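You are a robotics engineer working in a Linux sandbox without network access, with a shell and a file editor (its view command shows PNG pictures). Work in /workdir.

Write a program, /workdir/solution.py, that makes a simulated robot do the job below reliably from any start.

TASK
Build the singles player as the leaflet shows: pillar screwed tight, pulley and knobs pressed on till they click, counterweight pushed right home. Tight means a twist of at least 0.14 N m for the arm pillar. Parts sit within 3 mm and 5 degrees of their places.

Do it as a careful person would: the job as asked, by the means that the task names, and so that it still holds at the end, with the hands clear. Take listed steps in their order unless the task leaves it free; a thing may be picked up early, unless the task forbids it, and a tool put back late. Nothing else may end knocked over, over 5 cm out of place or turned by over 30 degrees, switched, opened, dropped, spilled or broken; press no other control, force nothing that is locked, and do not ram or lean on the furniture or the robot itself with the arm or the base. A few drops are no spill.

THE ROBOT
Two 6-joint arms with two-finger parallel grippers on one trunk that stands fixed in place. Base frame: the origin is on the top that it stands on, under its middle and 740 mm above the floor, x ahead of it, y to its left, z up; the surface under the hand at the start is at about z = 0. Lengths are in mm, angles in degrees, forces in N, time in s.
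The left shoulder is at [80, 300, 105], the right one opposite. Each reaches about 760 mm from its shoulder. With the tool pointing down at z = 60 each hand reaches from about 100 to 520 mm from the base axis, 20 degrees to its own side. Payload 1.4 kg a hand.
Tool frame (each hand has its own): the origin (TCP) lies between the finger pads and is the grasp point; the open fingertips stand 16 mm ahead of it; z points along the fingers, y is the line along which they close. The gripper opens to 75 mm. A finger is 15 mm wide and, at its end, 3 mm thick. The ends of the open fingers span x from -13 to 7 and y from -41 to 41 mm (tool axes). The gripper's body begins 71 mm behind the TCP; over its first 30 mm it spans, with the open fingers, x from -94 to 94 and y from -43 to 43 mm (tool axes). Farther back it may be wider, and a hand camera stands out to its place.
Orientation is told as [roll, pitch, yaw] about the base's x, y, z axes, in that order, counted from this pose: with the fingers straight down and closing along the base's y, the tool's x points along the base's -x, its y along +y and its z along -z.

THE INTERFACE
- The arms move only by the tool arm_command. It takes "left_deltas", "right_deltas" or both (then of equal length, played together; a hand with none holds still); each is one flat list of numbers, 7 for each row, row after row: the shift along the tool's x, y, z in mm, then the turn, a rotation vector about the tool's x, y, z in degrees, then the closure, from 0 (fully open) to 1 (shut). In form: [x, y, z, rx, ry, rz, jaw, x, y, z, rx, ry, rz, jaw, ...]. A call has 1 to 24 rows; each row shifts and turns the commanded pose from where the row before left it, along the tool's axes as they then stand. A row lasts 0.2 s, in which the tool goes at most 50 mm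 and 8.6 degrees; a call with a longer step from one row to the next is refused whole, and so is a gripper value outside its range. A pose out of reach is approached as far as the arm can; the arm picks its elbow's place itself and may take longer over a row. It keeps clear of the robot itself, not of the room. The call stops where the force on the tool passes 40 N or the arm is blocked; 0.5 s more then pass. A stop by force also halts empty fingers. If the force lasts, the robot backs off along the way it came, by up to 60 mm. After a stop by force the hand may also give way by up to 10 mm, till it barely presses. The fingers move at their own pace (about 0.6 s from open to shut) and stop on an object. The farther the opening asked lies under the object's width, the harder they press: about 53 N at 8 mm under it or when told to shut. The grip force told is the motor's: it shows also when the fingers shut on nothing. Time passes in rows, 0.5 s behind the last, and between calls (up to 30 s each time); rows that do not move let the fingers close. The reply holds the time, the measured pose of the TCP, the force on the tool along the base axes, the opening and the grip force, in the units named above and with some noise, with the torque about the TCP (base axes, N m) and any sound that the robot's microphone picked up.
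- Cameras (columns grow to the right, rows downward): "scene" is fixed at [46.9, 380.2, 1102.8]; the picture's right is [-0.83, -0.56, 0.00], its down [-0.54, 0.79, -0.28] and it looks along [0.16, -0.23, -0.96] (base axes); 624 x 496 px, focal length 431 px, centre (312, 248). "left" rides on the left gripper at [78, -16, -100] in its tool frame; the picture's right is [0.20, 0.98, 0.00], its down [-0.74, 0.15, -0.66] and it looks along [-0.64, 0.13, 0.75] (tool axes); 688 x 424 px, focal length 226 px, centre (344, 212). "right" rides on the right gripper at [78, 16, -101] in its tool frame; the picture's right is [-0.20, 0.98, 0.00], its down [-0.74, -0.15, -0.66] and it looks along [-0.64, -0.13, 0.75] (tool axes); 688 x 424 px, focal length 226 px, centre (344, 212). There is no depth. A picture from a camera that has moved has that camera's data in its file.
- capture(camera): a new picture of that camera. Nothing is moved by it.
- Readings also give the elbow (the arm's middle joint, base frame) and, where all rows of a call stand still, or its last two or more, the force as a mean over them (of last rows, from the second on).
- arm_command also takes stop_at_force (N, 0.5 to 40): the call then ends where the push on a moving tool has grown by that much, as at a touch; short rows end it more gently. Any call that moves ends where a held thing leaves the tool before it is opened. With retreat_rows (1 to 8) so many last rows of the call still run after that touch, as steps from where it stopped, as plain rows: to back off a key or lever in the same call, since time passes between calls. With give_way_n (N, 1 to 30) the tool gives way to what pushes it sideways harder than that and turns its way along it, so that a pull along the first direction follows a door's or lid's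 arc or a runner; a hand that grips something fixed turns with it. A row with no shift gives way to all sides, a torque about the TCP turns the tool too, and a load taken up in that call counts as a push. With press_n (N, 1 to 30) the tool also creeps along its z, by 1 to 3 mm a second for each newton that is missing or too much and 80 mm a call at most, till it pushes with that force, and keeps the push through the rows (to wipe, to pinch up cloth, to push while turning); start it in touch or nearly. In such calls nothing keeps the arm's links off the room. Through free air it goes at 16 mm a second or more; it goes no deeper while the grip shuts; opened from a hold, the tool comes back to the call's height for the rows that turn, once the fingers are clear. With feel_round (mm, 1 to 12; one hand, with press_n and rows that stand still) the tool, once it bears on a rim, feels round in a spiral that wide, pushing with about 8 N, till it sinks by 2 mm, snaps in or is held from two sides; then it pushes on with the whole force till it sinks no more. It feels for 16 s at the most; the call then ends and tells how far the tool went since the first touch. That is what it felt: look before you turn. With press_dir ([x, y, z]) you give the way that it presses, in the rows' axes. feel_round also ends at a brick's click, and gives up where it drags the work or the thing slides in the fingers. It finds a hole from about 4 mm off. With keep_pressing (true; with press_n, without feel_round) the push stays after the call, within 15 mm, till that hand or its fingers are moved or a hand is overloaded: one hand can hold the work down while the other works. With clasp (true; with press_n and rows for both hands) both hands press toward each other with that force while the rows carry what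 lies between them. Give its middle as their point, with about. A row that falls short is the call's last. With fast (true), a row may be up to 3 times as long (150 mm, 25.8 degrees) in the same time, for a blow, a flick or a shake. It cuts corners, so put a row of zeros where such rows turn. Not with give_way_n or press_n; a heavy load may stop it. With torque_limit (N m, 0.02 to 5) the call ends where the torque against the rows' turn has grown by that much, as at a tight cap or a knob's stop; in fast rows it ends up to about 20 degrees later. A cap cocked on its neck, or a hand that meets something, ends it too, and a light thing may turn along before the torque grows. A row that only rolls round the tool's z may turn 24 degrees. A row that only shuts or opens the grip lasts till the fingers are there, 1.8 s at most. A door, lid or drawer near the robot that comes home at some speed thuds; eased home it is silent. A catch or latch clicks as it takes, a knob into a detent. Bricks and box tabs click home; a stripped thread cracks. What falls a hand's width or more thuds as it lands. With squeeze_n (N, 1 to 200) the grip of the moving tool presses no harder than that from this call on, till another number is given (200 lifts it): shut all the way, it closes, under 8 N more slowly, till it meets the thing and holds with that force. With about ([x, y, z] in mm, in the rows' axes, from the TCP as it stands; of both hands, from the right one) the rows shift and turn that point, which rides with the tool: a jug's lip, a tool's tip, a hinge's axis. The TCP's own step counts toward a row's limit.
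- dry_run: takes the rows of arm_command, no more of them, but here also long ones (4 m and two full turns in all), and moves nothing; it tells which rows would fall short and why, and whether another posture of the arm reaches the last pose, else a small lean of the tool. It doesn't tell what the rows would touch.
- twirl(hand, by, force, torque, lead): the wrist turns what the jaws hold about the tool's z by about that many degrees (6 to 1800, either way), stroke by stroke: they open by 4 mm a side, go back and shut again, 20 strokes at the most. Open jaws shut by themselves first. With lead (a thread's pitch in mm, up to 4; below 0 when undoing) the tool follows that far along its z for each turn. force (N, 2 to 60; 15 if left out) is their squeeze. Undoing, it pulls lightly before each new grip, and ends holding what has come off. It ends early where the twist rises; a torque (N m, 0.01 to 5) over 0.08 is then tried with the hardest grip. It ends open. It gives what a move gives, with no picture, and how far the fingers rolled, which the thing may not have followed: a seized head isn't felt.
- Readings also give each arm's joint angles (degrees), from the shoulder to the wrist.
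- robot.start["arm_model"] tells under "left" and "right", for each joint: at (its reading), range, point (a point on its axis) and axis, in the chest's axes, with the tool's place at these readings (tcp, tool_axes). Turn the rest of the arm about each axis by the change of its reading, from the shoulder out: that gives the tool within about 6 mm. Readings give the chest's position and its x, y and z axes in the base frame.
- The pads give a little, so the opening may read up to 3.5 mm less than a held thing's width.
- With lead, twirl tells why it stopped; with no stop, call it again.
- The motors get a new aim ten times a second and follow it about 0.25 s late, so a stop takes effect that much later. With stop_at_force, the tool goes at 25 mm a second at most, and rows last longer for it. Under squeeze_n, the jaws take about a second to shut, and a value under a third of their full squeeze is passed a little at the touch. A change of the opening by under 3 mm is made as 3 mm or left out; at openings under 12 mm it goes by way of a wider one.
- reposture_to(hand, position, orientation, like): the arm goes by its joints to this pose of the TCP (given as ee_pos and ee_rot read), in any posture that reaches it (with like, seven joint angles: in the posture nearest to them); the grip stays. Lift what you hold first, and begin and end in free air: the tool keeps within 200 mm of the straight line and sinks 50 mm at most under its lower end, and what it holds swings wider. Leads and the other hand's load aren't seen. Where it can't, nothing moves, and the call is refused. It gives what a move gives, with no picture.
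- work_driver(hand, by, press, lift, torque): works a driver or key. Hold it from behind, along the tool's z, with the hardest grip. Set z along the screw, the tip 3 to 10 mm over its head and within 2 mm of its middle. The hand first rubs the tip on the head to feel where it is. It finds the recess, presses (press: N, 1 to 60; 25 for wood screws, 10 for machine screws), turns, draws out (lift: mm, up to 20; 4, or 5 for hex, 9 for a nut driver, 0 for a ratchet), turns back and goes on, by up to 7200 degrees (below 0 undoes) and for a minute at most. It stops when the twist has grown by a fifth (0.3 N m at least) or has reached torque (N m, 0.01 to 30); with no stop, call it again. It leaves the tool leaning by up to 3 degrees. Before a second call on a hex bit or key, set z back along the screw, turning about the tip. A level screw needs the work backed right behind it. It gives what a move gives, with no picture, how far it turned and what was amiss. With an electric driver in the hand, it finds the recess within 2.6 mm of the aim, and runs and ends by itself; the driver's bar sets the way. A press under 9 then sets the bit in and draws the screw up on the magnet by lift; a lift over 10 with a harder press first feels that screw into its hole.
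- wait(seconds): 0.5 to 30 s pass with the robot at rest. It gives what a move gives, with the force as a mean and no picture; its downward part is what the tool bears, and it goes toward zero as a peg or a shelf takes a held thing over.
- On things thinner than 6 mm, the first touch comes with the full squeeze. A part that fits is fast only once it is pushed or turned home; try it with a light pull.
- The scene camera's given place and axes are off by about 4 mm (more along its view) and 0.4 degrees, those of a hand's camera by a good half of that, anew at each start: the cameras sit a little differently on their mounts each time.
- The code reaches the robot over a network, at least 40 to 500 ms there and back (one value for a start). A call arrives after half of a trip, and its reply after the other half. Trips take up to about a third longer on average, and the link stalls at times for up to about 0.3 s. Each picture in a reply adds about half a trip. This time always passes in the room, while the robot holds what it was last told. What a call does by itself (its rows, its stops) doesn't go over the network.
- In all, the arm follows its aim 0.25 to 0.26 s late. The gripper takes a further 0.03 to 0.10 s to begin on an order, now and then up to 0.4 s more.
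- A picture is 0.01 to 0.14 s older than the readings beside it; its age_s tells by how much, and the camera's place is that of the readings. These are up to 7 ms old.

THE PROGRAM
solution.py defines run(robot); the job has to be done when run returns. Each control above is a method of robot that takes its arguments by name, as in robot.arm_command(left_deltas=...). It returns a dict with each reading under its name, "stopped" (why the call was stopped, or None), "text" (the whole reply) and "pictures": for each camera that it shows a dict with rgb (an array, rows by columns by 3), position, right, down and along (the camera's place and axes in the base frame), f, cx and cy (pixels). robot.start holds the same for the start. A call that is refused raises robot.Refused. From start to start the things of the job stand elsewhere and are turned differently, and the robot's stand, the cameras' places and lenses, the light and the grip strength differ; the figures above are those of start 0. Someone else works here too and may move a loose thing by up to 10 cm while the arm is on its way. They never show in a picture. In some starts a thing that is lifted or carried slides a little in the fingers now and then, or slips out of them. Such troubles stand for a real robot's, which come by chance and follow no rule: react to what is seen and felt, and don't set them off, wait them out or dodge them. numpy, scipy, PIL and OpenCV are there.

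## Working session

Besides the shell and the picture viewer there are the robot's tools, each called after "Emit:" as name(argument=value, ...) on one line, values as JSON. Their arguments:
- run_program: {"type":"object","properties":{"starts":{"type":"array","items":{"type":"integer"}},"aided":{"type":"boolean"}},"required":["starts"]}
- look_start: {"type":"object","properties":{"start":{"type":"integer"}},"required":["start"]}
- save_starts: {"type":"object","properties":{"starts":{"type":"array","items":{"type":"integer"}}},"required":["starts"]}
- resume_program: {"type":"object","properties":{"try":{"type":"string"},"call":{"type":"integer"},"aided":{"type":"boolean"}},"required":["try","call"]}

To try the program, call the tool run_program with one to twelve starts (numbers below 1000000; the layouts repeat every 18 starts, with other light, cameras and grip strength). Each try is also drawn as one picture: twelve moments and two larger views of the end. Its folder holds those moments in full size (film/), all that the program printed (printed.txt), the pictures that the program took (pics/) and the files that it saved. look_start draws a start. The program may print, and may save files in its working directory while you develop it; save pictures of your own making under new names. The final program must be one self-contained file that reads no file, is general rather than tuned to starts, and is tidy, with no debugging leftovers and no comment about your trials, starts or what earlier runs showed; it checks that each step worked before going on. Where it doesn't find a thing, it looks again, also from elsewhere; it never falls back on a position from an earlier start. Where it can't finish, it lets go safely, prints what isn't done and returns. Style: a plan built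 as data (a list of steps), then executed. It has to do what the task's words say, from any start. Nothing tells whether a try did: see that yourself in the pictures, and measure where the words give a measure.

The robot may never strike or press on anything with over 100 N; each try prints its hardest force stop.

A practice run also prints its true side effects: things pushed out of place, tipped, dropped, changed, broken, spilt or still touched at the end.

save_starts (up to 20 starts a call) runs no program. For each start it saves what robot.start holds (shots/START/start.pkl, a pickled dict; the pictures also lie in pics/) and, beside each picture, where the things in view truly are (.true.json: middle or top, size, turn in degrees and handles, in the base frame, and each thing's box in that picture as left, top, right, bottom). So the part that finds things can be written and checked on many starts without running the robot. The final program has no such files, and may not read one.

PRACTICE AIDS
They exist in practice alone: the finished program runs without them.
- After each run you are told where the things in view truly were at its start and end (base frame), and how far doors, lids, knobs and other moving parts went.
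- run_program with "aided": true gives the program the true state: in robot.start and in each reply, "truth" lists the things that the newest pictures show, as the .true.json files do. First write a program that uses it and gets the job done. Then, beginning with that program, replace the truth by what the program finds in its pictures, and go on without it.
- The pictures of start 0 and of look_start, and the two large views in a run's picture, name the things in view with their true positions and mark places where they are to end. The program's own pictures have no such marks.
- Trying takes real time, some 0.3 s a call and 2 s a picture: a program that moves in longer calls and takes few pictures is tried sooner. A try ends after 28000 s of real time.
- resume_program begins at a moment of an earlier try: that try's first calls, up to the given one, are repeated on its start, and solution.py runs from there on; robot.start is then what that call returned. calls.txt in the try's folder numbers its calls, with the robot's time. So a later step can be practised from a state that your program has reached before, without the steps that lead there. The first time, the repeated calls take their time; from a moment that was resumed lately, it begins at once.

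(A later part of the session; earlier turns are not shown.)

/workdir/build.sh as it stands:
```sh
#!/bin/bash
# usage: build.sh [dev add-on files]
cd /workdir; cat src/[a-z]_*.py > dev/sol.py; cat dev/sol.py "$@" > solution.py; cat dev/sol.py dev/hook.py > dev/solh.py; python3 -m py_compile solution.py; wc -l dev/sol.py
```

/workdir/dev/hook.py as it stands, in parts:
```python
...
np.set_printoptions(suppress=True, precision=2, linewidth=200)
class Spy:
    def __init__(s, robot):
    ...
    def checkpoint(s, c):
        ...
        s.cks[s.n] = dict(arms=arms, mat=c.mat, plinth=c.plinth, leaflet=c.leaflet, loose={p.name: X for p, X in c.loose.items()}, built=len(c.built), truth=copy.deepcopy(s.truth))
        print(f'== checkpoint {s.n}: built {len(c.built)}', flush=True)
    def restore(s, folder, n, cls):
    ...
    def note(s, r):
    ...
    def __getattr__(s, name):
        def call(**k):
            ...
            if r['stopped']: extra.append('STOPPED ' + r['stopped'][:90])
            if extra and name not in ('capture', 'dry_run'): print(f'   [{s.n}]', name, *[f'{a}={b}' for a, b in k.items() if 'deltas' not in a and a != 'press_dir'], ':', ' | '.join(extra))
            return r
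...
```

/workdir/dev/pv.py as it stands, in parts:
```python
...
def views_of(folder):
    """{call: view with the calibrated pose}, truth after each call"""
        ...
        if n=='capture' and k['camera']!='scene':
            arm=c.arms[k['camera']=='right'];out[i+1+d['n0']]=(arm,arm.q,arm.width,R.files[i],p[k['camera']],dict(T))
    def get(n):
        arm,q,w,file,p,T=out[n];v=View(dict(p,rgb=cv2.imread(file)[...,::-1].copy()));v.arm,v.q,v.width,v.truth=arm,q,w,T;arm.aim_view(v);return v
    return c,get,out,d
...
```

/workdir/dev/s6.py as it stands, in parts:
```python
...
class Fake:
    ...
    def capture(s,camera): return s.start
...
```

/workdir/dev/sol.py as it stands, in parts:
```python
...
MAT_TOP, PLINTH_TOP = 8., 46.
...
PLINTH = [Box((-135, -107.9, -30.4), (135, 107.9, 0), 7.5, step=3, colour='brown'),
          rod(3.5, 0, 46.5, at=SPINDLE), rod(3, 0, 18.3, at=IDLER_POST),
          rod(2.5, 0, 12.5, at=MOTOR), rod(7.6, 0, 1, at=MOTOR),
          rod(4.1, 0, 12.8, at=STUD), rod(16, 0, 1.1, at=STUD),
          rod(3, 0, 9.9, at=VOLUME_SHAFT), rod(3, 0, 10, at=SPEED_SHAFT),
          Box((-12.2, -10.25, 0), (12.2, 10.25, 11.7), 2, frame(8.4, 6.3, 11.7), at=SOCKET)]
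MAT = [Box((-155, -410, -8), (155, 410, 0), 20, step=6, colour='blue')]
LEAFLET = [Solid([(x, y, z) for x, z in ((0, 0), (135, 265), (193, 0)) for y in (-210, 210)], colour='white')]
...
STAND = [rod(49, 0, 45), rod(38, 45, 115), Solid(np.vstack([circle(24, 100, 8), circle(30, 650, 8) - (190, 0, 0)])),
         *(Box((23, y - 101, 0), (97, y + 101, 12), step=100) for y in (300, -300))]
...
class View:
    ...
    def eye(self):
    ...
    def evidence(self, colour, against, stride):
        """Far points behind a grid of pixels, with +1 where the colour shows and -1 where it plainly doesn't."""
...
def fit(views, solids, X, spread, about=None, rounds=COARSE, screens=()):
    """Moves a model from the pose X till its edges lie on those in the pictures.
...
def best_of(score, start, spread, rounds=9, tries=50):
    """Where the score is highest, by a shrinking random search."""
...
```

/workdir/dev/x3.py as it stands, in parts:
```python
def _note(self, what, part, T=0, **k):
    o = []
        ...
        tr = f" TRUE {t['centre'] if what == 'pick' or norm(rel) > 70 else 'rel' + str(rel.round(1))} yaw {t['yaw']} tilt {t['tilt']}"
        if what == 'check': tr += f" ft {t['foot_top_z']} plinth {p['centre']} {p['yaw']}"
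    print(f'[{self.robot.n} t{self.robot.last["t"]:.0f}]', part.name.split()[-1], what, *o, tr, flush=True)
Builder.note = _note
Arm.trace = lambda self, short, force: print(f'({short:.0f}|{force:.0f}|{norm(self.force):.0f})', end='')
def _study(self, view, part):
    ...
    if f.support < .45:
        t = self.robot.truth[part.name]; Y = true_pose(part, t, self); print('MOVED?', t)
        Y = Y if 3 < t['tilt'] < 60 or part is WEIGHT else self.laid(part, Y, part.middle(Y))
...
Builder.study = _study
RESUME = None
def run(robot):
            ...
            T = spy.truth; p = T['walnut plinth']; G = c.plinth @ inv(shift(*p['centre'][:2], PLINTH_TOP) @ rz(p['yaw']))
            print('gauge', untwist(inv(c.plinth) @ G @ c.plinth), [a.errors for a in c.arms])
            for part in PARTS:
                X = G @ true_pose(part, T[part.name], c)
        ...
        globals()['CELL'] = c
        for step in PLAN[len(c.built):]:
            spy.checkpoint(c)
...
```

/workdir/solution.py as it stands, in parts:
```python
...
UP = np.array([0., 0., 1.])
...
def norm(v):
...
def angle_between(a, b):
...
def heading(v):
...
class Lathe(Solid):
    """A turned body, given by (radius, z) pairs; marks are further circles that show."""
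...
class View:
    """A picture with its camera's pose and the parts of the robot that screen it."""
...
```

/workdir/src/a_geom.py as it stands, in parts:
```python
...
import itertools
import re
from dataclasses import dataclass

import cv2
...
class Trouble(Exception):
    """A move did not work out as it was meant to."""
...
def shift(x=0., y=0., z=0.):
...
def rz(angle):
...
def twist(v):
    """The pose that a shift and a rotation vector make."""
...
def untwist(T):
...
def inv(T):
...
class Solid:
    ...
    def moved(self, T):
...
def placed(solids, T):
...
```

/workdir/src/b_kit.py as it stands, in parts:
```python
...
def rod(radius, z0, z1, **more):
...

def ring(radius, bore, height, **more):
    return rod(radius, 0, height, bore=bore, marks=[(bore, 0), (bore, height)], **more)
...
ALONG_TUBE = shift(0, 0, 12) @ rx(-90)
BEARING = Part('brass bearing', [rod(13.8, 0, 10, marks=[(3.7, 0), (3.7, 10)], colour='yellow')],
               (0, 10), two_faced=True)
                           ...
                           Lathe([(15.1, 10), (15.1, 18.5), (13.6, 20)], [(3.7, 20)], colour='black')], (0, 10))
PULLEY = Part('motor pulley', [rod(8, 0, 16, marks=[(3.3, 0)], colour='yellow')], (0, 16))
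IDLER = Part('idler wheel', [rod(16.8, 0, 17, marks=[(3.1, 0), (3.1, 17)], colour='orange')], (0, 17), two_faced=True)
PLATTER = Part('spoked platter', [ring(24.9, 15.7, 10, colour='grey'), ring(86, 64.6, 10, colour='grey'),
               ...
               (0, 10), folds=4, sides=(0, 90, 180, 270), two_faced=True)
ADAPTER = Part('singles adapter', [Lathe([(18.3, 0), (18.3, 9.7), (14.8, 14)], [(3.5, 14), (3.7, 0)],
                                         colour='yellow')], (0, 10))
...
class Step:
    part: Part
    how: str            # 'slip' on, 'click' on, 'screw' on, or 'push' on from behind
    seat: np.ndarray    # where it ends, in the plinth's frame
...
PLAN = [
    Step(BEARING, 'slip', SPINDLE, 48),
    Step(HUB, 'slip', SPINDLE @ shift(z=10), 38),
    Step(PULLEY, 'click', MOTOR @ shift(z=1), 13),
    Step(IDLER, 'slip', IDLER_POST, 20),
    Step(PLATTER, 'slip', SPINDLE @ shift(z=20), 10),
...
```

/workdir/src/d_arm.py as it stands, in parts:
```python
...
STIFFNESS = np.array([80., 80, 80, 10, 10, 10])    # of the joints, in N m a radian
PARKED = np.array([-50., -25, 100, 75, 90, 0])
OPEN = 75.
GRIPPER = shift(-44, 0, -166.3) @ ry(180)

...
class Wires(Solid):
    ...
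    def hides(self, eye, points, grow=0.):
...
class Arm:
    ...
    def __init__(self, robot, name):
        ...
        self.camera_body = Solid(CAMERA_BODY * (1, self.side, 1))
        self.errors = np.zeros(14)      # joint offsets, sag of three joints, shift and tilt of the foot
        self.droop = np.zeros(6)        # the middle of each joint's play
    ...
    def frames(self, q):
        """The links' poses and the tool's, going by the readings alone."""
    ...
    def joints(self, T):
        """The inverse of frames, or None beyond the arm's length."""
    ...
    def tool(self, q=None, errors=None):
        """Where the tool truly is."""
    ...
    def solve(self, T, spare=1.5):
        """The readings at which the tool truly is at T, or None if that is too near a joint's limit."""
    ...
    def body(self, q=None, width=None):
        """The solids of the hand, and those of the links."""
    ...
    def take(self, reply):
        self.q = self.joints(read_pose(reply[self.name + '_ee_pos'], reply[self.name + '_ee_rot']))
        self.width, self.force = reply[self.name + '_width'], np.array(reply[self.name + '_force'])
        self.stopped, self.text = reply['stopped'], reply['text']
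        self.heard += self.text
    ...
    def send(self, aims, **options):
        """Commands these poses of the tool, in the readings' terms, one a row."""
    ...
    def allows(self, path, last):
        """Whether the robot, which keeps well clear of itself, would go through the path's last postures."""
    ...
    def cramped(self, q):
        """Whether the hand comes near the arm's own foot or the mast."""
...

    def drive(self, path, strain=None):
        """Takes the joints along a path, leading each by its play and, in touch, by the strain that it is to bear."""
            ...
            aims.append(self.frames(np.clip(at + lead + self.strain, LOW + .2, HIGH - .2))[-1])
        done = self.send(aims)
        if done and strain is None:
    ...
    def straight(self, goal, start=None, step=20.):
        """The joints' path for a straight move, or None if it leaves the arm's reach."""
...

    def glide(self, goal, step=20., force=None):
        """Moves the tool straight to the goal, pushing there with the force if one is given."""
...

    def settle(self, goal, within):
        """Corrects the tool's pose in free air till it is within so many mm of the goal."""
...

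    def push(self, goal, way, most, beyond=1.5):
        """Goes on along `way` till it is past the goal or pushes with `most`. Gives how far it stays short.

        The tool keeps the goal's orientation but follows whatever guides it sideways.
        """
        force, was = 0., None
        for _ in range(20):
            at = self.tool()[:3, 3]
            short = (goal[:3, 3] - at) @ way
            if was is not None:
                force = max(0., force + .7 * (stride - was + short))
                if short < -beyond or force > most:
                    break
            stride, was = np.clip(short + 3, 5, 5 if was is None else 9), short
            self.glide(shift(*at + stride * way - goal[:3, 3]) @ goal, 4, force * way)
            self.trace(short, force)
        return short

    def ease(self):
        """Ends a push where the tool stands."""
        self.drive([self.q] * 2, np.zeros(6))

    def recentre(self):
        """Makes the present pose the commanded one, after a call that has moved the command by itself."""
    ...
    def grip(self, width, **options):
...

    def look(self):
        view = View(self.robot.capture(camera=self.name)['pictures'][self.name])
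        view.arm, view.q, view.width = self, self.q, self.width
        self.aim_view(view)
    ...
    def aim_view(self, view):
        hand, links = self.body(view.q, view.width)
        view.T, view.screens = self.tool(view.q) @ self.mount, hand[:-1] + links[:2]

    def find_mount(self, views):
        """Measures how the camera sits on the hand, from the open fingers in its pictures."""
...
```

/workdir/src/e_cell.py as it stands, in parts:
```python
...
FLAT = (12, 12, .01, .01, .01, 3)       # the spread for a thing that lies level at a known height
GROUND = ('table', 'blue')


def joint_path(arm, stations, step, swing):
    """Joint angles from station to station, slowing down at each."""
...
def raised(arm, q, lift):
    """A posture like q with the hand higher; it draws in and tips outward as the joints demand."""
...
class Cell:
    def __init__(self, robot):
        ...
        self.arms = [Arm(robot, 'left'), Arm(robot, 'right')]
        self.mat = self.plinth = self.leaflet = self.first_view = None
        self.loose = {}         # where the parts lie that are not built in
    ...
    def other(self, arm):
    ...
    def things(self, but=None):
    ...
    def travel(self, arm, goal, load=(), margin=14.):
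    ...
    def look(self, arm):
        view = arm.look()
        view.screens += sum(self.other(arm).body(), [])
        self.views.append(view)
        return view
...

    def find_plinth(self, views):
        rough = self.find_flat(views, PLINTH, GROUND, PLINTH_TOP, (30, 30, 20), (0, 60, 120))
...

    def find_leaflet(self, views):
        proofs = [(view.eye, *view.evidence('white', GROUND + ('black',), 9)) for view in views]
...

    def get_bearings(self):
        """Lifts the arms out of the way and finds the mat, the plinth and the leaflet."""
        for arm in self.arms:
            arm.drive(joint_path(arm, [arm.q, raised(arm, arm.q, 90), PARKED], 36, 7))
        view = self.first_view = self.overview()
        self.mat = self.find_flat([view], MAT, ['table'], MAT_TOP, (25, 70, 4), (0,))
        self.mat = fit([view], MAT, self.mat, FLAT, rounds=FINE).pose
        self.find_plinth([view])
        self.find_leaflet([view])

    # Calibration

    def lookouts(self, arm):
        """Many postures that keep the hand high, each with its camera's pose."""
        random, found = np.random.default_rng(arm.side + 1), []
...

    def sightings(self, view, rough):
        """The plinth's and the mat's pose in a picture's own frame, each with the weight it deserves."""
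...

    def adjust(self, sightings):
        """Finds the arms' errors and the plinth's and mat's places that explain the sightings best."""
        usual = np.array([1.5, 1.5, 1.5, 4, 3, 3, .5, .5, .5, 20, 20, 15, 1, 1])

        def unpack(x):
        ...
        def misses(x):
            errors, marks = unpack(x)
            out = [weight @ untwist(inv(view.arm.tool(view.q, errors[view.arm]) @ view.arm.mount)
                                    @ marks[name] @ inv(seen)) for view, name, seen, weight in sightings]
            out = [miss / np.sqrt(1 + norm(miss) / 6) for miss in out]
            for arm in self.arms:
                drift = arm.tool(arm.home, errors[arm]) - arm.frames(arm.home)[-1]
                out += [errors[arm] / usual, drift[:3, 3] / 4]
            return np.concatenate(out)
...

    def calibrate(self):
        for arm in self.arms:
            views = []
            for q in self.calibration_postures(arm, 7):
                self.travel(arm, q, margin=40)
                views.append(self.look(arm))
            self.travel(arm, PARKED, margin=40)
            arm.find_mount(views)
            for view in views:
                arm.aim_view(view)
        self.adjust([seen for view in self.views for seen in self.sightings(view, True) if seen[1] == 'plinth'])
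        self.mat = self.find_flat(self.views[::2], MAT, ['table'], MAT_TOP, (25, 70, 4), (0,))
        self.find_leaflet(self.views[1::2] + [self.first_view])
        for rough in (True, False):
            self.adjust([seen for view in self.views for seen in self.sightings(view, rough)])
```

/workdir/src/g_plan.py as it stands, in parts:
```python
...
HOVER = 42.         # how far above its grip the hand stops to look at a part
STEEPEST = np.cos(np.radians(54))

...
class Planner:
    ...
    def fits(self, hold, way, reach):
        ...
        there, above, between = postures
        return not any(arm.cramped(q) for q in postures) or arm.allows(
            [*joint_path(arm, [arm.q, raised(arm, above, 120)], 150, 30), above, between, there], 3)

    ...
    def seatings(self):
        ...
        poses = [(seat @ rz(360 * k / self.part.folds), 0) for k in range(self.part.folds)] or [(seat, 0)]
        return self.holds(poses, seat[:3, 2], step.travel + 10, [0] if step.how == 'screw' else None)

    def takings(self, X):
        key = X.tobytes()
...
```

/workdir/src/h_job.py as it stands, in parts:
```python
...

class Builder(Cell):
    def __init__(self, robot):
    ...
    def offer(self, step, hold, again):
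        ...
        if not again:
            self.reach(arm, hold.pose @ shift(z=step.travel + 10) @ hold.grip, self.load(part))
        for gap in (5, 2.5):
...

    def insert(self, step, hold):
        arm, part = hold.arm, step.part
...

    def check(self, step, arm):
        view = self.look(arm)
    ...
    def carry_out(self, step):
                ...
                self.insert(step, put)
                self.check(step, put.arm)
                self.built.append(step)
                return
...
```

View /workdir/dev/v.png

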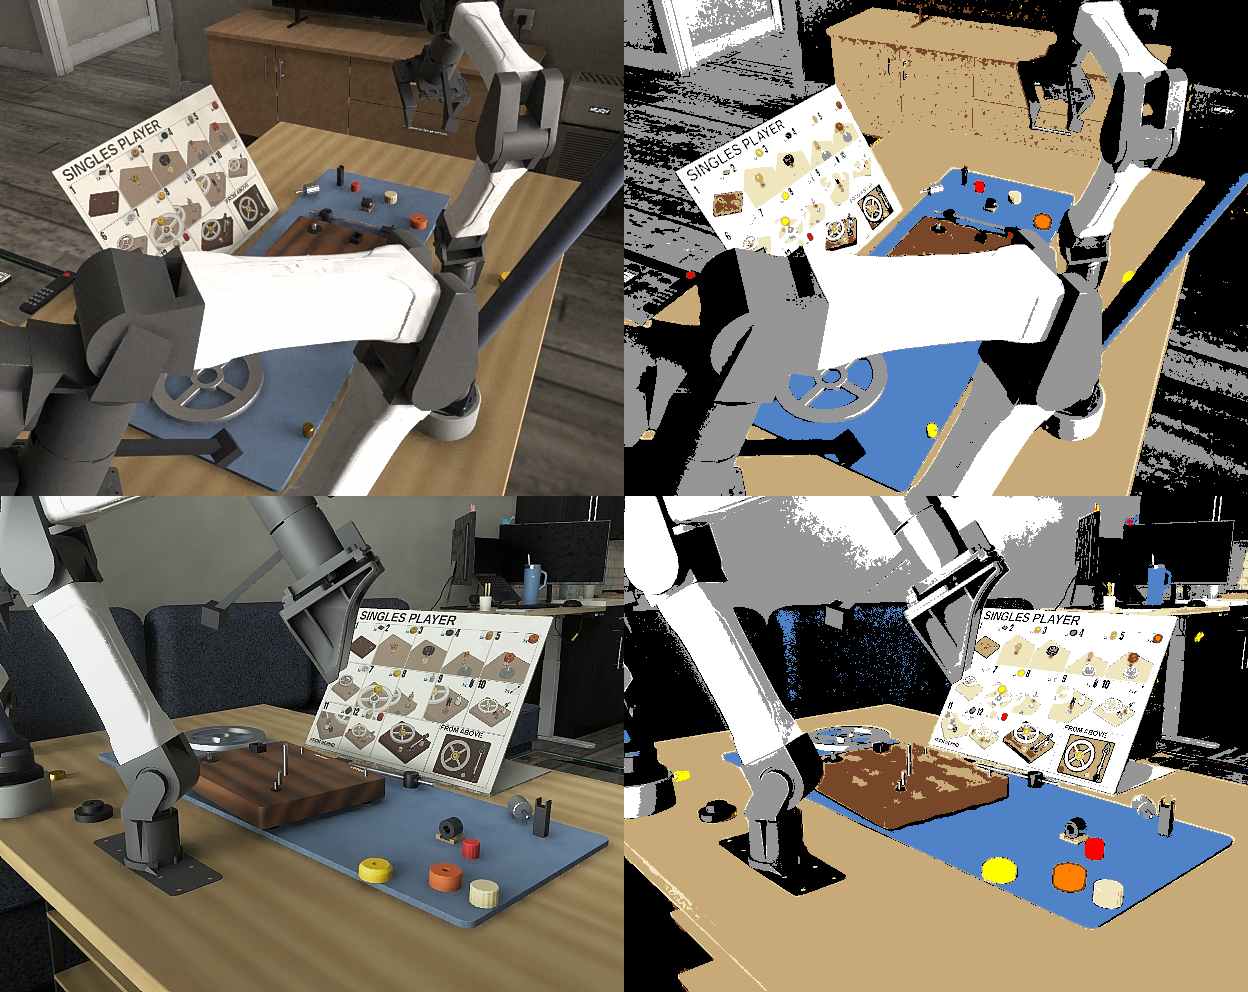

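```bash
cd /workdir; python3 - <<'E'
p='src/e_cell.py';s=open(p).read()
a=s.index("    def find_plinth(self, views):");b=s.index("    def find_leaflet")
s=s[:a]+s[b:]
a=s.index("    def get_bearings(self):");b=s.index("    # Calibration")
s=s[:a]+'''    def get_bearings(self):
        """Lifts the arms, looks about, and finds the mat, the plinth and the leaflet roughly."""
        for arm in self.arms:
            arm.drive(joint_path(arm, [arm.q, raised(arm, arm.q, 90), np.r_[arm.q[0], PARKED[1:]]], 36, 7))
        for azimuth in (35, -5, PARKED[0]):
            for arm in self.arms:
                arm.drive(joint_path(arm, [arm.q, np.r_[azimuth, PARKED[1:]]], 36, 7))
                self.look(arm)
        views = [*self.views, self.overview()]
        self.mat = self.find_flat(views, MAT, ['table'], MAT_TOP, (25, 70, 4), (0,))
        self.plinth = self.find_flat(views, PLINTH, GROUND, PLINTH_TOP, (30, 30, 20), (0, 60, 120))
        self.find_leaflet(views)

'''+s[b:]
a=s.index("    def sightings(self, view, rough):");b=s.index("    def adjust(self")
s=s[:a]+'''    def sighting(self, view, name, rough):
        """The plinth's or the mat's pose in a picture's own frame, with the weight that it deserves."""
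        solids, X = {'plinth': (PLINTH, self.plinth), 'mat': (MAT, self.mat)}[name]
        screens = placed(PLINTH[:1] * (name == 'mat'), self.plinth) + placed(LEAFLET, self.leaflet) + STAND
        if rough:
            far, votes = view.evidence('brown', GROUND, 9)

            def tried(v, X=X):
                return view.T @ twist(np.r_[0, 0, 0, v[:3]]) @ inv(view.T) @ shift(*v[3:5]) @ X @ rz(v[5])

            usual = np.array([3, 3, 3, 12, 12, 4])
            X = tried(best_of(lambda v: votes[solids[0].moved(tried(v)).hides(view.eye, far)].sum()
                              - np.square(v / usual).sum(), 0 * usual, usual))
        spread = (12, 12, 12, 2, 2, 2) if rough else (5, 5, 5, 1, 1, 1)
        seen = fit([view], solids, X, spread, view.T, screens=screens)
        scatter = np.linalg.inv(seen.info + 1e-5 * np.eye(6)) + np.diag(np.repeat((.5, .15), 3) ** 2)
        return Sighting(view, name, inv(view.T) @ seen.pose, np.linalg.cholesky(np.linalg.inv(scatter)).T,
                        seen.support * (seen.count > 60))

'''+s[b:]
s=s.replace('''        usual = np.array([1.5, 1.5, 1.5, 4, 3, 3, .5, .5, .5, 20, 20, 15, 1, 1])
''','''        sightings = [seen for seen in sightings if seen.support > .45]
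        if len({seen.view.arm for seen in sightings}) < 2:
            raise Trouble('the plinth was not seen well enough')
''')
s=s.replace('''            out = [weight @ untwist(inv(view.arm.tool(view.q, errors[view.arm]) @ view.arm.mount)
                                    @ marks[name] @ inv(seen)) for view, name, seen, weight in sightings]
''','''            out = [weight @ untwist(inv(view.arm.tool(view.q, errors[view.arm]) @ view.arm.mount)
                                    @ marks[name] @ inv(pose)) for view, name, pose, weight, _ in sightings]
''')
s=s.replace("out += [errors[arm] / usual, drift[:3, 3] / 4]","out += [(errors[arm] - USUAL_ERRORS) / ERROR_SPREAD, drift[:3, 3] / 4]")
a=s.index("    def calibrate(self):")
s=s[:a]+'''    def calibrate(self):
        for arm in self.arms:
            for q in self.calibration_postures(arm, 6):
                self.travel(arm, q, margin=40)
                self.look(arm)
            self.travel(arm, PARKED, margin=40)
        self.work_out_errors()

    def work_out_errors(self):
        for arm in self.arms:
            arm.find_mount([view for view in self.views if view.arm is arm])
        for view in self.views:
            view.arm.aim_view(view)
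        either_way = []
        for self.plinth in (self.plinth, self.plinth @ rz(180)):
            either_way.append((self.plinth, [self.sighting(view, 'plinth', True) for view in self.views]))
        self.plinth, sightings = max(either_way, key=lambda way: sum(seen.support for seen in way[1]))
        self.adjust(sightings)
        self.mat = self.find_flat(self.views[::2], MAT, ['table'], MAT_TOP, (25, 70, 4), (0,))
        self.mat = fit(self.views[::2], MAT, self.mat, FLAT, screens=self.things()).pose
        self.find_leaflet(self.views)
        for _ in range(2):
            self.adjust([self.sighting(view, name, False) for view in self.views for name in ('plinth', 'mat')])
'''
s=s.replace("GROUND = ('table', 'blue')\n","GROUND = ('table', 'blue')\nSighting = namedtuple('Sighting', 'view name pose weight support')\n")
s=s.replace("self.mat = self.plinth = self.leaflet = self.first_view = None","self.mat = self.plinth = self.leaflet = None")
open(p,'w').write(s)
p='src/a_geom.py';s=open(p).read()
s=s.replace("import re\n","import re\nfrom collections import namedtuple\n")
open(p,'w').write(s)
p='src/d_arm.py';s=open(p).read()
s=s.replace("PARKED = ","""# How an arm differs from its readings: joint offsets, the sag of three joints, the shift and tilt of its foot.
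USUAL_ERRORS = np.array([0, 0, .2, 0, 0, 0, .43, .13, .45, 0, 0, 0, -.1, -.7])
ERROR_SPREAD = np.array([1, 1, 1, 4, 3, 3, .2, .25, .3, 15, 10, 5, .5, .6])
PARKED = """,1)
s=s.replace("self.errors = np.zeros(14)      # joint offsets, sag of three joints, shift and tilt of the foot","self.errors = USUAL_ERRORS")
s=s.replace("    def drive(self, path, strain=None):","    def drive(self, path, strain=None, **options):").replace("done = self.send(aims)","done = self.send(aims, **options)")
open(p,'w').write(s)
E
cat > dev/d6.py <<'E'
from pv import *
import time
for s in sys.argv[1:]:
  for k in range(2):
    c,get,out,d=views_of('015_start'+s);P0=c.plinth;E0=[a.errors for a in c.arms]
    for a in c.arms: a.errors=USUAL_ERRORS;a.mount=a.rated_mount if 0 else a.mount
    c.views=[get(n) for n in list(out)[:14]]
    r=np.random.default_rng(k+int(s));e=r.normal(size=3)*(18,18,5);c.plinth=shift(*e[:2])@P0@rz(e[2]+180*k);t=time.time()
    c.work_out_errors()
    print(s,e,untwist(inv(P0)@c.plinth)[[0,1,5]],max(abs(a.errors-b)[:6].max() for a,b in zip(c.arms,E0)).round(1),round(time.time()-t))
E
./build.sh; python3 dev/d6.py 18 19 21 22 & python3 dev/d6.py 23 24 25 26; wait
```

```text
1460 dev/sol.py
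18 [ -7.78 -20.34   3.37] [-0.32 -0.41  0.  ] 0.8 17
18 [-6.66 17.89  2.08] [-0.32 -0.42  0.01] 0.8 17
19 [-6.66 17.89  2.08] [-0.67  0.22  0.1 ] 0.4 17
19 [-6.47 21.67  6.98] [-0.45  0.21  0.06] 0.3 16
21 [ 6.46 27.19 -8.93] [0.06 0.67 0.01] 0.2 17
21 [-25.16 -21.67  -6.51] [0.06 0.67 0.  ] 0.2 17
22 [-25.16 -21.67  -6.51] [ 0.15 -0.23 -0.01] 0.2 15
22 [ 9.96  3.92 -0.29] [ 0.15 -0.23 -0.  ] 0.2 16
23 [ 9.96  3.92 -0.29] [ 0.35 -0.25 -0.08] 0.2 19
23 [24.31  6.18 -5.81] [ 0.34 -0.24 -0.08] 0.2 18
24 [24.31  6.18 -5.81] [-0.5   0.26 -0.1 ] 0.2 19
24 [ 6.37 -0.09 -2.66] [-0.5   0.26 -0.1 ] 0.2 18
25 [ 6.37 -0.09 -2.66] [ 0.2  -0.13  0.02] 0.4 18
25 [-34.65 -54.34   5.77] [ 0.27 -0.11  0.02] 0.4 16
26 [-34.65 -54.34   5.77] [-0.3   1.04  0.01] 0.3 15
26 [22.58 13.98  4.82] [-0.3   1.06  0.01] 0.3 15
```

```bash
cd /workdir; python3 - <<'E'
p='src/d_arm.py';s=open(p).read()
s=s.replace('''    def look(self):
        view = View(self.robot.capture(camera=self.name)['pictures'][self.name])
        view.arm, view.q, view.width = self, self.q, self.width''','''    def look(self, beside):
        view = View(self.robot.capture(camera=self.name)['pictures'][self.name])
        view.arm, view.q, view.width, view.beside = self, self.q, self.width, beside''')
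s=s.replace("hand[:-1] + links[:2]\n","hand[:-1] + links[:2] + view.beside\n")
a=s.index("    def glide(self");b=s.index("    def settle(")
s=s[:a]+'''    def strain_for(self, force):
        """How far the command must lead each joint for the tool to push with that force."""
        levers = np.array([self.tool(self.q + row)[:3, 3] for row in np.eye(6)]) - self.tool()[:3, 3]
        return np.degrees(np.degrees(levers / 1000) @ force / STIFFNESS)

    def glide(self, goal, step=20., force=None):
        """Moves the tool straight to the goal, pushing there with the force if one is given."""
        path = self.straight(goal, step=step)
        if path is None:
            raise Trouble(f'the {self.name} arm cannot reach there')
        if not self.drive(path, None if force is None else self.strain_for(force)) and force is None:
            raise Trouble(f'the {self.name} arm was stopped: {self.stopped}')

'''+s[b:]
a=s.index("    def push(self");b=s.index("    def ease(")
s=s[:a]+'''    def push(self, goal, way, most, beyond=1.5):
        """Goes on along `way` till it is past the goal, hears a snap or pushes with `most`.

        The tool keeps the goal's orientation but follows whatever guides it sideways. Gives how far it stays short.
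        """
        force, was, self.heard = 0., None, ''
        for _ in range(25):
            at = self.tool()[:3, 3]
            short = (goal[:3, 3] - at) @ way + FLEX * force
            if was is not None:
                force = max(0., force + .7 * (stride - was + short))
                if short < -beyond or force > most or self.stopped or self.snapped:
                    break
            stride, was = np.clip(short + 3, 5, 5 if was is None else 9), short
            self.glide(shift(*at + stride * way - goal[:3, 3]) @ goal, 4, force * way)
            self.trace(short, force)
        return short

    @property
    def snapped(self):
        return bool(re.search(r'heard:.*(snap|click)', self.heard))

'''+s[b:]
s=s.replace("OPEN = 75.\n","FLEX = .2           # mm a newton that the arm bends without its readings telling\nOPEN = 75.\n")
s=s.replace("self.width, self.force = reply[self.name + '_width'], np.array(reply[self.name + '_force'])","self.width, self.force = reply[self.name + '_width'], np.array(reply[self.name + '_force'])\n        self.torque = np.array(reply[self.name + '_torque'])")
open(p,'w').write(s)
p='src/e_cell.py';s=open(p).read()
s=s.replace('''        view = arm.look()
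        view.screens += sum(self.other(arm).body(), [])
''','''        view = arm.look(sum(self.other(arm).body(), []))
''')
open(p,'w').write(s)
p='dev/pv.py';s=open(p).read()
s=s.replace("out[i+1+d['n0']]=(arm,arm.q,arm.width,R.files[i],p[k['camera']],dict(T))","out[i+1+d['n0']]=(arm,arm.q,arm.width,R.files[i],p[k['camera']],dict(T),c.other(arm).q)")
s=s.replace("arm,q,w,file,p,T=out[n];","arm,q,w,file,p,T,q2=out[n];").replace("v.arm,v.q,v.width,v.truth=arm,q,w,T;","v.arm,v.q,v.width,v.truth=arm,q,w,T;v.beside=sum(c.other(arm).body(q2),[]);")
open(p,'w').write(s)

p='src/b_kit.py';s=open(p).read()
s=s.replace('''def ring(''','''def drum(radius, height, chamfer, marks=(), **more):
    return Lathe([(radius - chamfer, 0), (radius, chamfer), (radius, height - chamfer), (radius - chamfer, height)],
                 marks, **more)


def ring(''')
s=s.replace("rod(13.8, 0, 10, marks=[(3.7, 0), (3.7, 10)], colour='yellow')","drum(14, 10, .8, [(4.2, 0), (4.2, 10)], colour='yellow')")
s=s.replace("rod(8, 0, 16, marks=[(3.3, 0)], colour='yellow')","drum(8, 16, 1, [(3.3, 0)], colour='yellow')")
s=s.replace("rod(16.8, 0, 17, marks=[(3.1, 0), (3.1, 17)], colour='orange')","rod(17, 0, 17, marks=[(3.4, 0), (3.4, 17)], colour='orange')")
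s=s.replace("Lathe([(18.3, 0), (18.3, 9.7), (14.8, 14)]","Lathe([(18.5, 0), (18.5, 9.7), (15, 14)]")
s=s.replace("MOTOR @ shift(z=1), 13","MOTOR @ shift(z=2), 12")
s=s.replace("Step(BEARING, 'slip'","Step(BEARING, 'press'")
s=s.replace("# 'slip' on, 'click' on, 'screw' on, or 'push' on from behind","# 'slip' on, 'press' on, 'click' on, 'screw' on, or 'push' on from behind")
open(p,'w').write(s)

p='src/g_plan.py';s=open(p).read()
s=s.replace("step.travel + 10, [0] if step.how == 'screw' else None)","step.travel + 10)")
s=s.replace('''    def takings(self, X):''','''    def strokes(self):
        """The holds, 10 degrees apart, of the longest clockwise stroke round the part in its seat."""
        seat, width, best = self.cell.plinth @ self.step.seat, self.part.width(0), (-1e9, [])
        for arm, lean in itertools.product(self.cell.arms, np.arange(-45, 46, 7.5)):
            holds = [Hold(arm, seat, rz(-side) @ self.bites[lean], width, 0) for side in range(0, 360, 10)]
            fitting = [arm.solve(hold.tool, 5) is not None and self.fits(hold, UP, 24) for hold in holds]
            for first in np.flatnonzero(fitting):
                n = next(n for n in range(12) if n == 11 or not fitting[(first + n) % 36])
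                stroke = (holds * 2)[first:first + n]
                swing = abs(np.diff([arm.solve(hold.tool) for hold in stroke], axis=0)).sum(0)
                best = max(best, (n - abs(lean) / 10 - swing[:5].sum() / 100, stroke), key=lambda pair: pair[0])
        if len(best[1]) < 3:
            raise Trouble(f'no hand has room to turn the {self.part.name}')
        return best[1]

    def takings(self, X):''')
s=s.replace('''        return not any(arm.cramped(q) for q in postures) or arm.allows(
            [*joint_path(arm, [arm.q, raised(arm, above, 120)], 150, 30), above, between, there], 3)''','''        stations = [arm.q, np.r_[arm.q[0], AFAR], np.r_[above[0], AFAR], raised(arm, above, 60)]
        return not any(arm.cramped(q) for q in postures) or arm.allows(
            [*(q for a, b in zip(stations, stations[1:]) for q in np.linspace(a, b, 5)[1:]), above, between, there], 3)''')
s=s.replace("STEEPEST =","AFAR = (0, 90, 75, 90, 0)       # a posture, but for its azimuth, with the hand well away from the robot\nSTEEPEST =")
open(p,'w').write(s)

p='src/h_job.py';s=open(p).read()
s=s.replace("class Builder(Cell)","class Builder(Finder)")
a=s.index("    def insert(self, step, hold):");b=s.index("    def check(")
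s=s[:a]+'''    def enter(self, step, goal, way):
        """Lets the part find its post or socket under a light push. Gives how far it stays short of its seat."""
        arm, part = self.held.arm, step.part
        short = arm.push(goal, -way, 4)
        self.note('enter', part, short=short, miss=untwist(inv(goal) @ arm.tool()), f=arm.force, T=1)
        if short > step.travel - 3.5:
            arm.ease()
            arm.send([arm.aim] * 3, press_n=8, press_dir=(-way @ arm.tool()[:3, :3]).tolist(), feel_round=4)
            arm.recentre()
            short = arm.push(goal, -way, 4)
            self.note('felt', part, short=short, miss=untwist(inv(goal) @ arm.tool()), f=arm.force, T=1)
        return short

    def insert(self, step, hold):
        arm, part = hold.arm, step.part
        for attempt in range(4):
            goal, way = self.offer(step, hold, attempt)
            short = self.enter(step, goal, way)
            if short < step.travel - 3.5:
                break
            arm.ease()
            arm.glide(shift(*way * 6) @ arm.tool(), 4, 0 * way)
        else:
            raise Trouble('no entry')
        if step.how != 'screw' and (step.how != 'slip' or short > 1.5):
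            short = arm.push(goal, -way, 28, 9 if step.how == 'click' else 2)
            self.note('pressed', part, short=short, miss=untwist(inv(goal) @ arm.tool()), f=arm.force, snap=arm.snapped, T=1)
        arm.ease()
        seat = self.sight_seat(step); self.note('SEATED', part, off=untwist(inv(seat) @ arm.tool() @ inv(self.held.grip)), T=1)
        self.let_go()

    def screw(self, step):
        part = step.part
        stroke = Planner(self, step).strokes()
        arm, grips = stroke[0].arm, [hold.grip for hold in stroke]
        self.note('stroke', part, n=len(grips), lean=angle_between(stroke[0].tool[:3, 2], -UP), q0=arm.solve(stroke[0].tool), q1=arm.solve(stroke[-1].tool))
        arm.jaw = stroke[0].width + SLACK
        self.reach(arm, shift(z=24) @ stroke[0].tool)
        seat = self.sight_plinth(self.look(arm), step, placed(part.solids, self.plinth @ step.seat)) @ step.seat
        seat = shift(z=3) @ seat
        arc = [arm.solve(seat @ grips[0] @ inv(grips[0]) @ rz(-a) @ grips[0], .3) for a in range(0, 10 * len(grips) - 9, 5)]
        arm.glide(seat @ grips[0], 6)
        for n in range(30):
            arm.settle(seat @ grips[0], 1.5)
            arm.grip(0, squeeze_n=10)
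            done = arm.drive(arc[1:], arm.strain_for(-3 * UP), torque_limit=.12)
            self.look(arm)
            self.note('turned', part, w=arm.width, tq=arm.torque * 100, f=arm.force, left=untwist(inv(seat @ grips[-1]) @ arm.tool()), T=2)
            if not done:
                break
            arm.ease()
            arm.grip(stroke[0].width + 8)
            arm.drive(arc[-2::-1])
        self.experiment(step, arm, seat, grips, arc)
        arm.grip(stroke[0].width + SLACK, squeeze_n=200)
        self.withdraw(arm)
        return arm

'''+s[b:]
s=s.replace('''                self.check(step, put.arm)
''','''                self.check(step, self.screw(step) if step.how == 'screw' else put.arm)
''')
open(p,'w').write(s)

p='dev/hook.py';s=open(p).read()
s=s.replace("class Spy:","""_LOG = []
def say(*a, end='\\n', **k):
    t = ' '.join(map(str, a)) + end; _LOG.append(t)
    if ECHO: print(t, end='')
    else: open('log.txt', 'a').write(t)
ECHO = not __import__('os').path.exists('solution.py') or __name__ in ('solution', 'solh', '__main__')
class Spy:""")
s=s.replace("print(f'== checkpoint {s.n}: built {len(c.built)}', flush=True)","say(f'== checkpoint {s.n}: built {len(c.built)}')")
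s=s.replace("print(f'   [{s.n}]'","say(f'   [{s.n}]'")
open(p,'w').write(s)

p='dev/x3.py';s=open(p).read()
s=s.replace("    print(f'[{self.robot.n}","    say(f'[{self.robot.n}").replace("short, force: print(","short, force: say(").replace("print('MOVED?'","say('MOVED?'").replace("print('gauge'","say('gauge'")
s=s.replace("if what == 'check': tr","if what == 'check' or T == 2: tr")
s=s.replace("RESUME = None","""def _experiment(self, step, arm, seat, grips, arc):
    part = step.part
    for squeeze in (10, 20, 200):
        arm.ease(); arm.grip(26 + 8); arm.drive([q for q in arc[::-1] if norm(q - arc[0]) < norm(arm.q - arc[0])]); arm.settle(seat @ grips[0], 1.5)
        arm.grip(0, squeeze_n=squeeze); self.note('squeeze', part, s=squeeze, w=arm.width)
        G = inv(seat) @ arm.tool(); base = arm.joints(arm.aim) - arm.q
        for a in np.arange(2, 25, 2):
            q = arm.solve(seat @ rz(-a) @ G, .3)
            arm.send([arm.frames(q + base)[-1]] * 2); self.look(arm)
            M = inv(seat) @ arm.tool() @ inv(G)
            tz = arm.torque[2] + np.cross(arm.tool()[:3, 3] - seat[:3, 3], arm.force)[2] / 1000
            self.note('exp', part, a=a, got=-heading(M[:, 0]), tz=tz, lead=arm.joints(arm.aim) - arm.q, T=2)
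            if 'crack' in arm.heard: return
Builder.experiment = _experiment
STEPS = None
RESUME = None""")
s=s.replace("for step in PLAN[len(c.built):]:","for step in [PLAN[i] for i in STEPS] if STEPS else PLAN[len(c.built):]:")
open(p,'w').write(s)
E
echo 'STEPS = [6,7,8,9,10,11]' > dev/opt.py; ./build.sh dev/hook.py dev/x3.py dev/opt.py; python3 dev/s9.py 0 1 2 3 & python3 dev/s9.py 4 5 6 7; wait
```

```text
1511 dev/sol.py
4 beari:L-7/-7 hub:L-7/-7 pulle:L-7/-7 wheel:L-18/0 platt:L-15/-15 adapt:L-7/-7 pilla:R-45/45 rest:R-15/-15 arm:L-15/-15 count:L-23/-23 knob:R-15/-15 knob:R-38/-38 3
5 beari:L-7/-7 hub:L-7/-7 pulle:L-7/-7 wheel:R-15/-15 platt:L-15/-15 adapt:R-15/-15 pilla:R-30/-30@265,-540>R22/-52@400,-360>R-7/-7 rest:R-7/-7 arm:R-15/-15 count:R-15/-15 knob:R-7/-7 knob:R-7/-7 9
6 beari:L-7/-7 hub:L-7/-7 pulle:L-7/-7 wheel:L-7/-7 platt:L-7/-7 adapt:R-4/15 pilla:R-30/44@160,-60>L-15/-15 rest:R-23/-23 arm:R-38/-38 count:R-23/-19 knob:R-15/-15 knob:R-7/-7 6
7 beari:R-15/-15 hub:L-15/-15 pulle:L-7/-7 wheel:L-23/0 platt:L-15/-15 adapt:L0/-15 pilla:R-15/-15@351,-469>R38/-53 rest:R-7/-7 arm:R-15/-15 count:R-15/-15 knob:R-7/-7 knob:R-15/-15 8
0 beari:L-23/7 hub:L-7/-7 pulle:L-7/-7 wheel:L-15/-15 platt:L-7/-7 adapt:L-7/-7 pilla:R-45/45 rest:R-15/-15 arm:L-15/-15 count:L-23/-23 knob:R-15/-15 knob:L-38/-38 3
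1 beari:L-7/-7 hub:L-7/-7 pulle:L-7/-7 wheel:L-7/-7 platt:L-15/-15 adapt:L-7/-7 pilla:R-30/-30@149,-11>L30/-44@160,0>L-7/-7 rest:L-45/-45 arm:L-15/-15 count:L-8/-8 knob:L-15/-15 knob:R-15/-15 9
2 beari:R-7/-7 hub:R-7/-7 pulle:R-7/-7 wheel:R-7/-7 platt:R-15/-15 adapt:R22/22 pilla:R-8/-8@359,-461>R30/-44@370,-450>R-7/-7 rest:R-7/-7 arm:R-7/-7 count:R-8/-8 knob:R-7/-7 knob:R-7/-7 9
3 beari:!!no hand can get at the brass bearing or at its seat hub:L-7/-7 pulle:!!no hand can get at the motor pulley or at its seat wheel:R-15/-15 platt:L-7/-7 adapt:L-7/-7 pilla:R-30/44@100,0>L-7/-7 rest:R-23/-23 arm:L-15/-15 count:L-38/-38 knob:R-30/-30 knob:R-7/-7@190,0>L-7/-7 6
```

```bash
cd /workdir; sed -i "s/            for part in PARTS:\n/XX/; s/            for part in PARTS:/            for part in [p for p in PARTS if p.name in T]:/" dev/x3.py; ./build.sh dev/hook.py dev/x3.py dev/opt.py; grep -n "for part in" dev/x3.py
```

```text
1511 dev/sol.py
54:            for part in [p for p in PARTS if p.name in T]:
```

Emit:
run_program(starts=[18,20,23,25], aided=true)

```text
start 18: the program crashed; ended at 467 s after 268 calls; force stops 0; side effects: player rest is still touched; picture: runs/016_start18/film.png
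truly, at the start (base frame, mm): walnut plinth middle [340.0, 160.0, 51.0], turned -90.0 degrees; brass bearing middle [196.0, 175.0, 11.0], turned 63.0 degrees; platter hub middle [140.0, 534.0, 10.0], turned -26.0 degrees; idler wheel middle [207.0, -134.0, 17.0], turned 159.0 degrees; spoked platter middle [418.0, 526.0, 13.0], turned 24.0 degrees; singles adapter middle [146.0, 47.0, 7.0], turned -59.0 degrees; arm rest middle [450.0, -185.0, 32.0], turned -90.0 degrees; tone arm middle [358.0, -39.0, 19.0], turned -90.0 degrees; counterweight middle [355.0, -115.0, 23.0], turned -90.0 degrees; motor pulley middle [190.0, 457.0, 8.0], turned -87.0 degrees; arm pillar middle [492.0, -108.0, 21.0], turned 32.0 degrees; speed knob middle [337.0, -229.0, 17.0], turned -25.0 degrees; volume knob middle [287.0, -237.0, 17.0], turned 62.0 degrees; blue work mat middle [355.0, 160.0, 7.0], turned -90.0 degrees; singles player leaflet middle [644.0, 170.0, 133.0], turned -90.0 degrees
truly, at the end (base frame, mm): walnut plinth middle [340.0, 160.0, 51.0], turned -90.0 degrees; brass bearing middle [196.0, 175.0, 11.0], turned 63.0 degrees; platter hub middle [140.0, 534.0, 10.0], turned -26.0 degrees; idler wheel middle [207.0, -134.0, 17.0], turned 159.0 degrees; spoked platter middle [418.0, 526.0, 13.0], turned 24.0 degrees; singles adapter middle [146.0, 47.0, 7.0], turned -59.0 degrees; arm rest middle [308.0, 60.0, 70.0], turned -90.0 degrees; tone arm middle [358.0, -39.0, 19.0], turned -90.0 degrees; counterweight middle [355.0, -115.0, 23.0], turned -90.0 degrees; motor pulley middle [190.0, 457.0, 8.0], turned -87.0 degrees; arm pillar middle [398.0, 60.0, 75.0], turned -60.0 degrees; blue work mat middle [355.0, 160.0, 7.0], turned -90.0 degrees; singles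 player leaflet middle [644.0, 170.0, 133.0], turned -90.0 degrees
calls 268 pictures 78 wall 884 cpu 42 sim 467.0
Traceback (most recent call last):
  File "solution.py", line 1647, in run
    try: c.carry_out(step)
         ~~~~~~~~~~~^^^^^^
  File "solution.py", line 1506, in carry_out
    self.insert(step, put)
    ~~~~~~~~~~~^^^^^^^^^^^
  File "solution.py", line 1459, in insert
    self.note('pressed', part, short=short, miss=untwist(inv(goal) @ arm.tool()), f=arm.force, snap=arm.snapped, T=1)
    ~~~~~~~~~^^^^^^^^^^^^^^^^^^^^^^^^^^^^^^^^^^^^^^^^^^^^^^^^^^^^^^^^^^^^^^^^^^^^^^^^^^^^^^^^^^^^^^^^^^^^^^^^^^^^^^^^
  File "solution.py", line 1592, in _note
    o.append(f'{a}={np.round(b, 1 if np.ndim(b) else 2)}')
                    ~~~~~~~~^^^^^^^^^^^^^^^^^^^^^^^^^^^
numpy._core._exceptions._UFuncOutputCastingError: Cannot cast ufunc 'multiply' output from dtype('float64') to dtype('bool') with casting rule 'same_kind'

start 20: the program crashed; ended at 657 s after 412 calls; force stops 0; side effects: player arm is still touched; picture: runs/016_start20/film.png
truly, at the start (base frame, mm): walnut plinth middle [290.0, -190.0, 51.0], turned -90.0 degrees; brass bearing middle [64.0, 72.0, 5.0], turned -5.0 degrees; platter hub middle [40.0, -159.0, 10.0], turned 174.0 degrees; idler wheel middle [182.0, -450.0, 17.0], turned -2.0 degrees; spoked platter middle [340.0, 103.0, 13.0], turned -54.0 degrees; singles adapter middle [-28.0, -349.0, 7.0], turned 111.0 degrees; arm rest middle [400.0, -535.0, 32.0], turned -90.0 degrees; tone arm middle [308.0, -389.0, 19.0], turned -90.0 degrees; counterweight middle [305.0, -465.0, 23.0], turned -90.0 degrees; motor pulley middle [157.0, 124.0, 16.0], turned -91.0 degrees; arm pillar middle [451.0, -459.0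, 21.0], turned -139.0 degrees; speed knob middle [359.0, -527.0, 17.0], turned -34.0 degrees; volume knob middle [269.0, -518.0, 17.0], turned 19.0 degrees
truly, at the end (base frame, mm): walnut plinth middle [290.0, -190.0, 51.0], turned -90.0 degrees; brass bearing middle [64.0, 72.0, 5.0], turned -5.0 degrees; idler wheel middle [182.0, -450.0, 17.0], turned -2.0 degrees; spoked platter middle [340.0, 103.0, 13.0], turned -54.0 degrees; singles adapter middle [-28.0, -349.0, 7.0], turned 111.0 degrees; arm rest middle [258.0, -290.0, 70.0], turned -90.0 degrees; tone arm middle [290.0, -294.0, 89.0], turned -90.0 degrees; counterweight middle [305.0, -465.0, 23.0], turned -90.0 degrees; motor pulley middle [157.0, 124.0, 16.0], turned -91.0 degrees; arm pillar middle [348.0, -290.0, 75.0], turned -137.0 degrees; speed knob middle [359.0, -527.0, 17.0], turned -34.0 degrees; volume knob middle [269.0, -518.0, 17.0], turned 19.0 degrees; blue work mat middle [305.0, -190.0, 7.0], turned -90.0 degrees; singles player leaflet middle [588.0, -174.0, 133.0], turned -91.0 degrees
calls 412 pictures 93 wall 1300 cpu 50 sim 657.1
Traceback (most recent call last):
  File "solution.py", line 1647, in run
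    try: c.carry_out(step)
         ~~~~~~~~~~~^^^^^^
  File "solution.py", line 1506, in carry_out
    self.insert(step, put)
    ~~~~~~~~~~~^^^^^^^^^^^
  File "solution.py", line 1459, in insert
    self.note('pressed', part, short=short, miss=untwist(inv(goal) @ arm.tool()), f=arm.force, snap=arm.snapped, T=1)
    ~~~~~~~~~^^^^^^^^^^^^^^^^^^^^^^^^^^^^^^^^^^^^^^^^^^^^^^^^^^^^^^^^^^^^^^^^^^^^^^^^^^^^^^^^^^^^^^^^^^^^^^^^^^^^^^^^
  File "solution.py", line 1592, in _note
    o.append(f'{a}={np.round(b, 1 if np.ndim(b) else 2)}')
                    ~~~~~~~~^^^^^^^^^^^^^^^^^^^^^^^^^^^
numpy._core._exceptions._UFuncOutputCastingError: Cannot cast ufunc 'multiply' output from dtype('float64') to dtype('bool') with casting rule 'same_kind'

start 23: the program ran to its end; ended at 166 s after 80 calls; force stops 1, the hardest at 41 N; side effects: none; picture: runs/016_start23/film.png
truly, at the start (base frame, mm): walnut plinth middle [314.0, -37.0, 51.0], turned -78.0 degrees; brass bearing middle [258.0, 185.0, 13.0], turned -105.0 degrees; platter hub middle [90.0, 64.0, 10.0], turned -160.0 degrees; idler wheel middle [252.0, -335.0, 17.0], turned -138.0 degrees; spoked platter middle [396.0, 292.0, 13.0], turned 88.0 degrees; singles adapter middle [216.0, -268.0, 15.0], turned -84.0 degrees; arm rest middle [450.0, -385.0, 32.0], turned -90.0 degrees; tone arm middle [358.0, -240.0, 19.0], turned -90.0 degrees; counterweight middle [355.0, -315.0, 23.0], turned -90.0 degrees; motor pulley middle [242.0, 232.0, 16.0], turned -60.0 degrees; arm pillar middle [466.0, -346.0, 21.0], turned 165.0 degrees; speed knob middle [368.0, -429.0, 17.0], turned 135.0 degrees; volume knob middle [315.0, -385.0, 17.0], turned -90.0 degrees; blue work mat middle [355.0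, -40.0, 7.0], turned -90.0 degrees; singles player leaflet middle [637.0, 0.0, 133.0], turned -89.0 degrees
truly, at the end (base frame, mm): walnut plinth middle [314.0, -37.0, 51.0], turned -78.0 degrees; brass bearing middle [258.0, 185.0, 13.0], turned -105.0 degrees; platter hub middle [90.0, 64.0, 10.0], turned -160.0 degrees; idler wheel middle [252.0, -335.0, 17.0], turned -138.0 degrees; spoked platter middle [396.0, 292.0, 13.0], turned 88.0 degrees; singles adapter middle [216.0, -268.0, 15.0], turned -84.0 degrees; arm rest middle [450.0, -385.0, 32.0], turned -90.0 degrees; tone arm middle [358.0, -240.0, 19.0], turned -90.0 degrees; counterweight middle [355.0, -315.0, 23.0], turned -90.0 degrees; motor pulley middle [242.0, 232.0, 16.0], turned -60.0 degrees; arm pillar middle [480.0, -353.0, 21.0], turned -12.0 degrees; speed knob middle [368.0, -429.0, 17.0], turned 135.0 degrees; volume knob middle [315.0, -385.0, 17.0], turned -90.0 degrees; blue work mat middle [355.0, -40.0, 7.0], turned -90.0 degrees; singles player leaflet middle [637.0, 0.0, 133.0], turned -89.0 degrees
TROUBLE the arm pillar is not rightly between the fingers
calls 80 pictures 20 wall 243 cpu 33 sim 165.8

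start 25: the program ran to its end; ended at 154 s after 75 calls; force stops 0; side effects: none; picture: runs/016_start25/film.png
truly, at the start (base frame, mm): walnut plinth middle [340.0, -40.0, 51.0], turned -90.0 degrees; brass bearing middle [136.0, 135.0, 5.0], turned -17.0 degrees; platter hub middle [255.0, 320.0, 18.0], turned -99.0 degrees; idler wheel middle [193.0, -49.0, 14.0], turned 100.0 degrees; spoked platter middle [424.0, 305.0, 13.0], turned -132.0 degrees; singles adapter middle [185.0, -142.0, 11.0], turned 154.0 degrees; arm rest middle [450.0, -385.0, 32.0], turned -90.0 degrees; tone arm middle [358.0, -239.0, 19.0], turned -90.0 degrees; counterweight middle [355.0, -315.0, 23.0], turned -90.0 degrees; motor pulley middle [32.0, 132.0, 8.0], turned 15.0 degrees; arm pillar middle [496.0, -266.0, 21.0], turned -162.0 degrees; speed knob middle [354.0, -381.0, 17.0], turned -90.0 degrees; volume knob middle [315.0, -385.0, 17.0], turned -90.0 degrees; blue work mat middle [355.0, -40.0, 7.0], turned -90.0 degrees; singles player leaflet middle [626.0, -91.0, 133.0], turned -90.0 degrees
truly, at the end (base frame, mm): walnut plinth middle [340.0, -40.0, 51.0], turned -90.0 degrees; platter hub middle [255.0, 320.0, 18.0], turned -99.0 degrees; idler wheel middle [193.0, -49.0, 14.0], turned 100.0 degrees; spoked platter middle [424.0, 305.0, 13.0], turned -132.0 degrees; singles adapter middle [185.0, -142.0, 11.0], turned 154.0 degrees; arm rest middle [450.0, -385.0, 32.0], turned -90.0 degrees; tone arm middle [358.0, -239.0, 19.0], turned -90.0 degrees; counterweight middle [355.0, -315.0, 23.0], turned -90.0 degrees; motor pulley middle [32.0, 132.0, 8.0], turned 15.0 degrees; arm pillar middle [521.0, -248.0, 14.0], turned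 0.0 degrees; speed knob middle [354.0, -381.0, 17.0], turned -90.0 degrees; volume knob middle [315.0, -385.0, 17.0], turned -90.0 degrees; singles player leaflet middle [627.0, -90.0, 133.0], turned -90.0 degrees; blue work mat middle [355.0, -40.0, 7.0], turned -90.0 degrees
TROUBLE the arm pillar is not rightly between the fingers
calls 75 pictures 20 wall 230 cpu 33 sim 154.2
```

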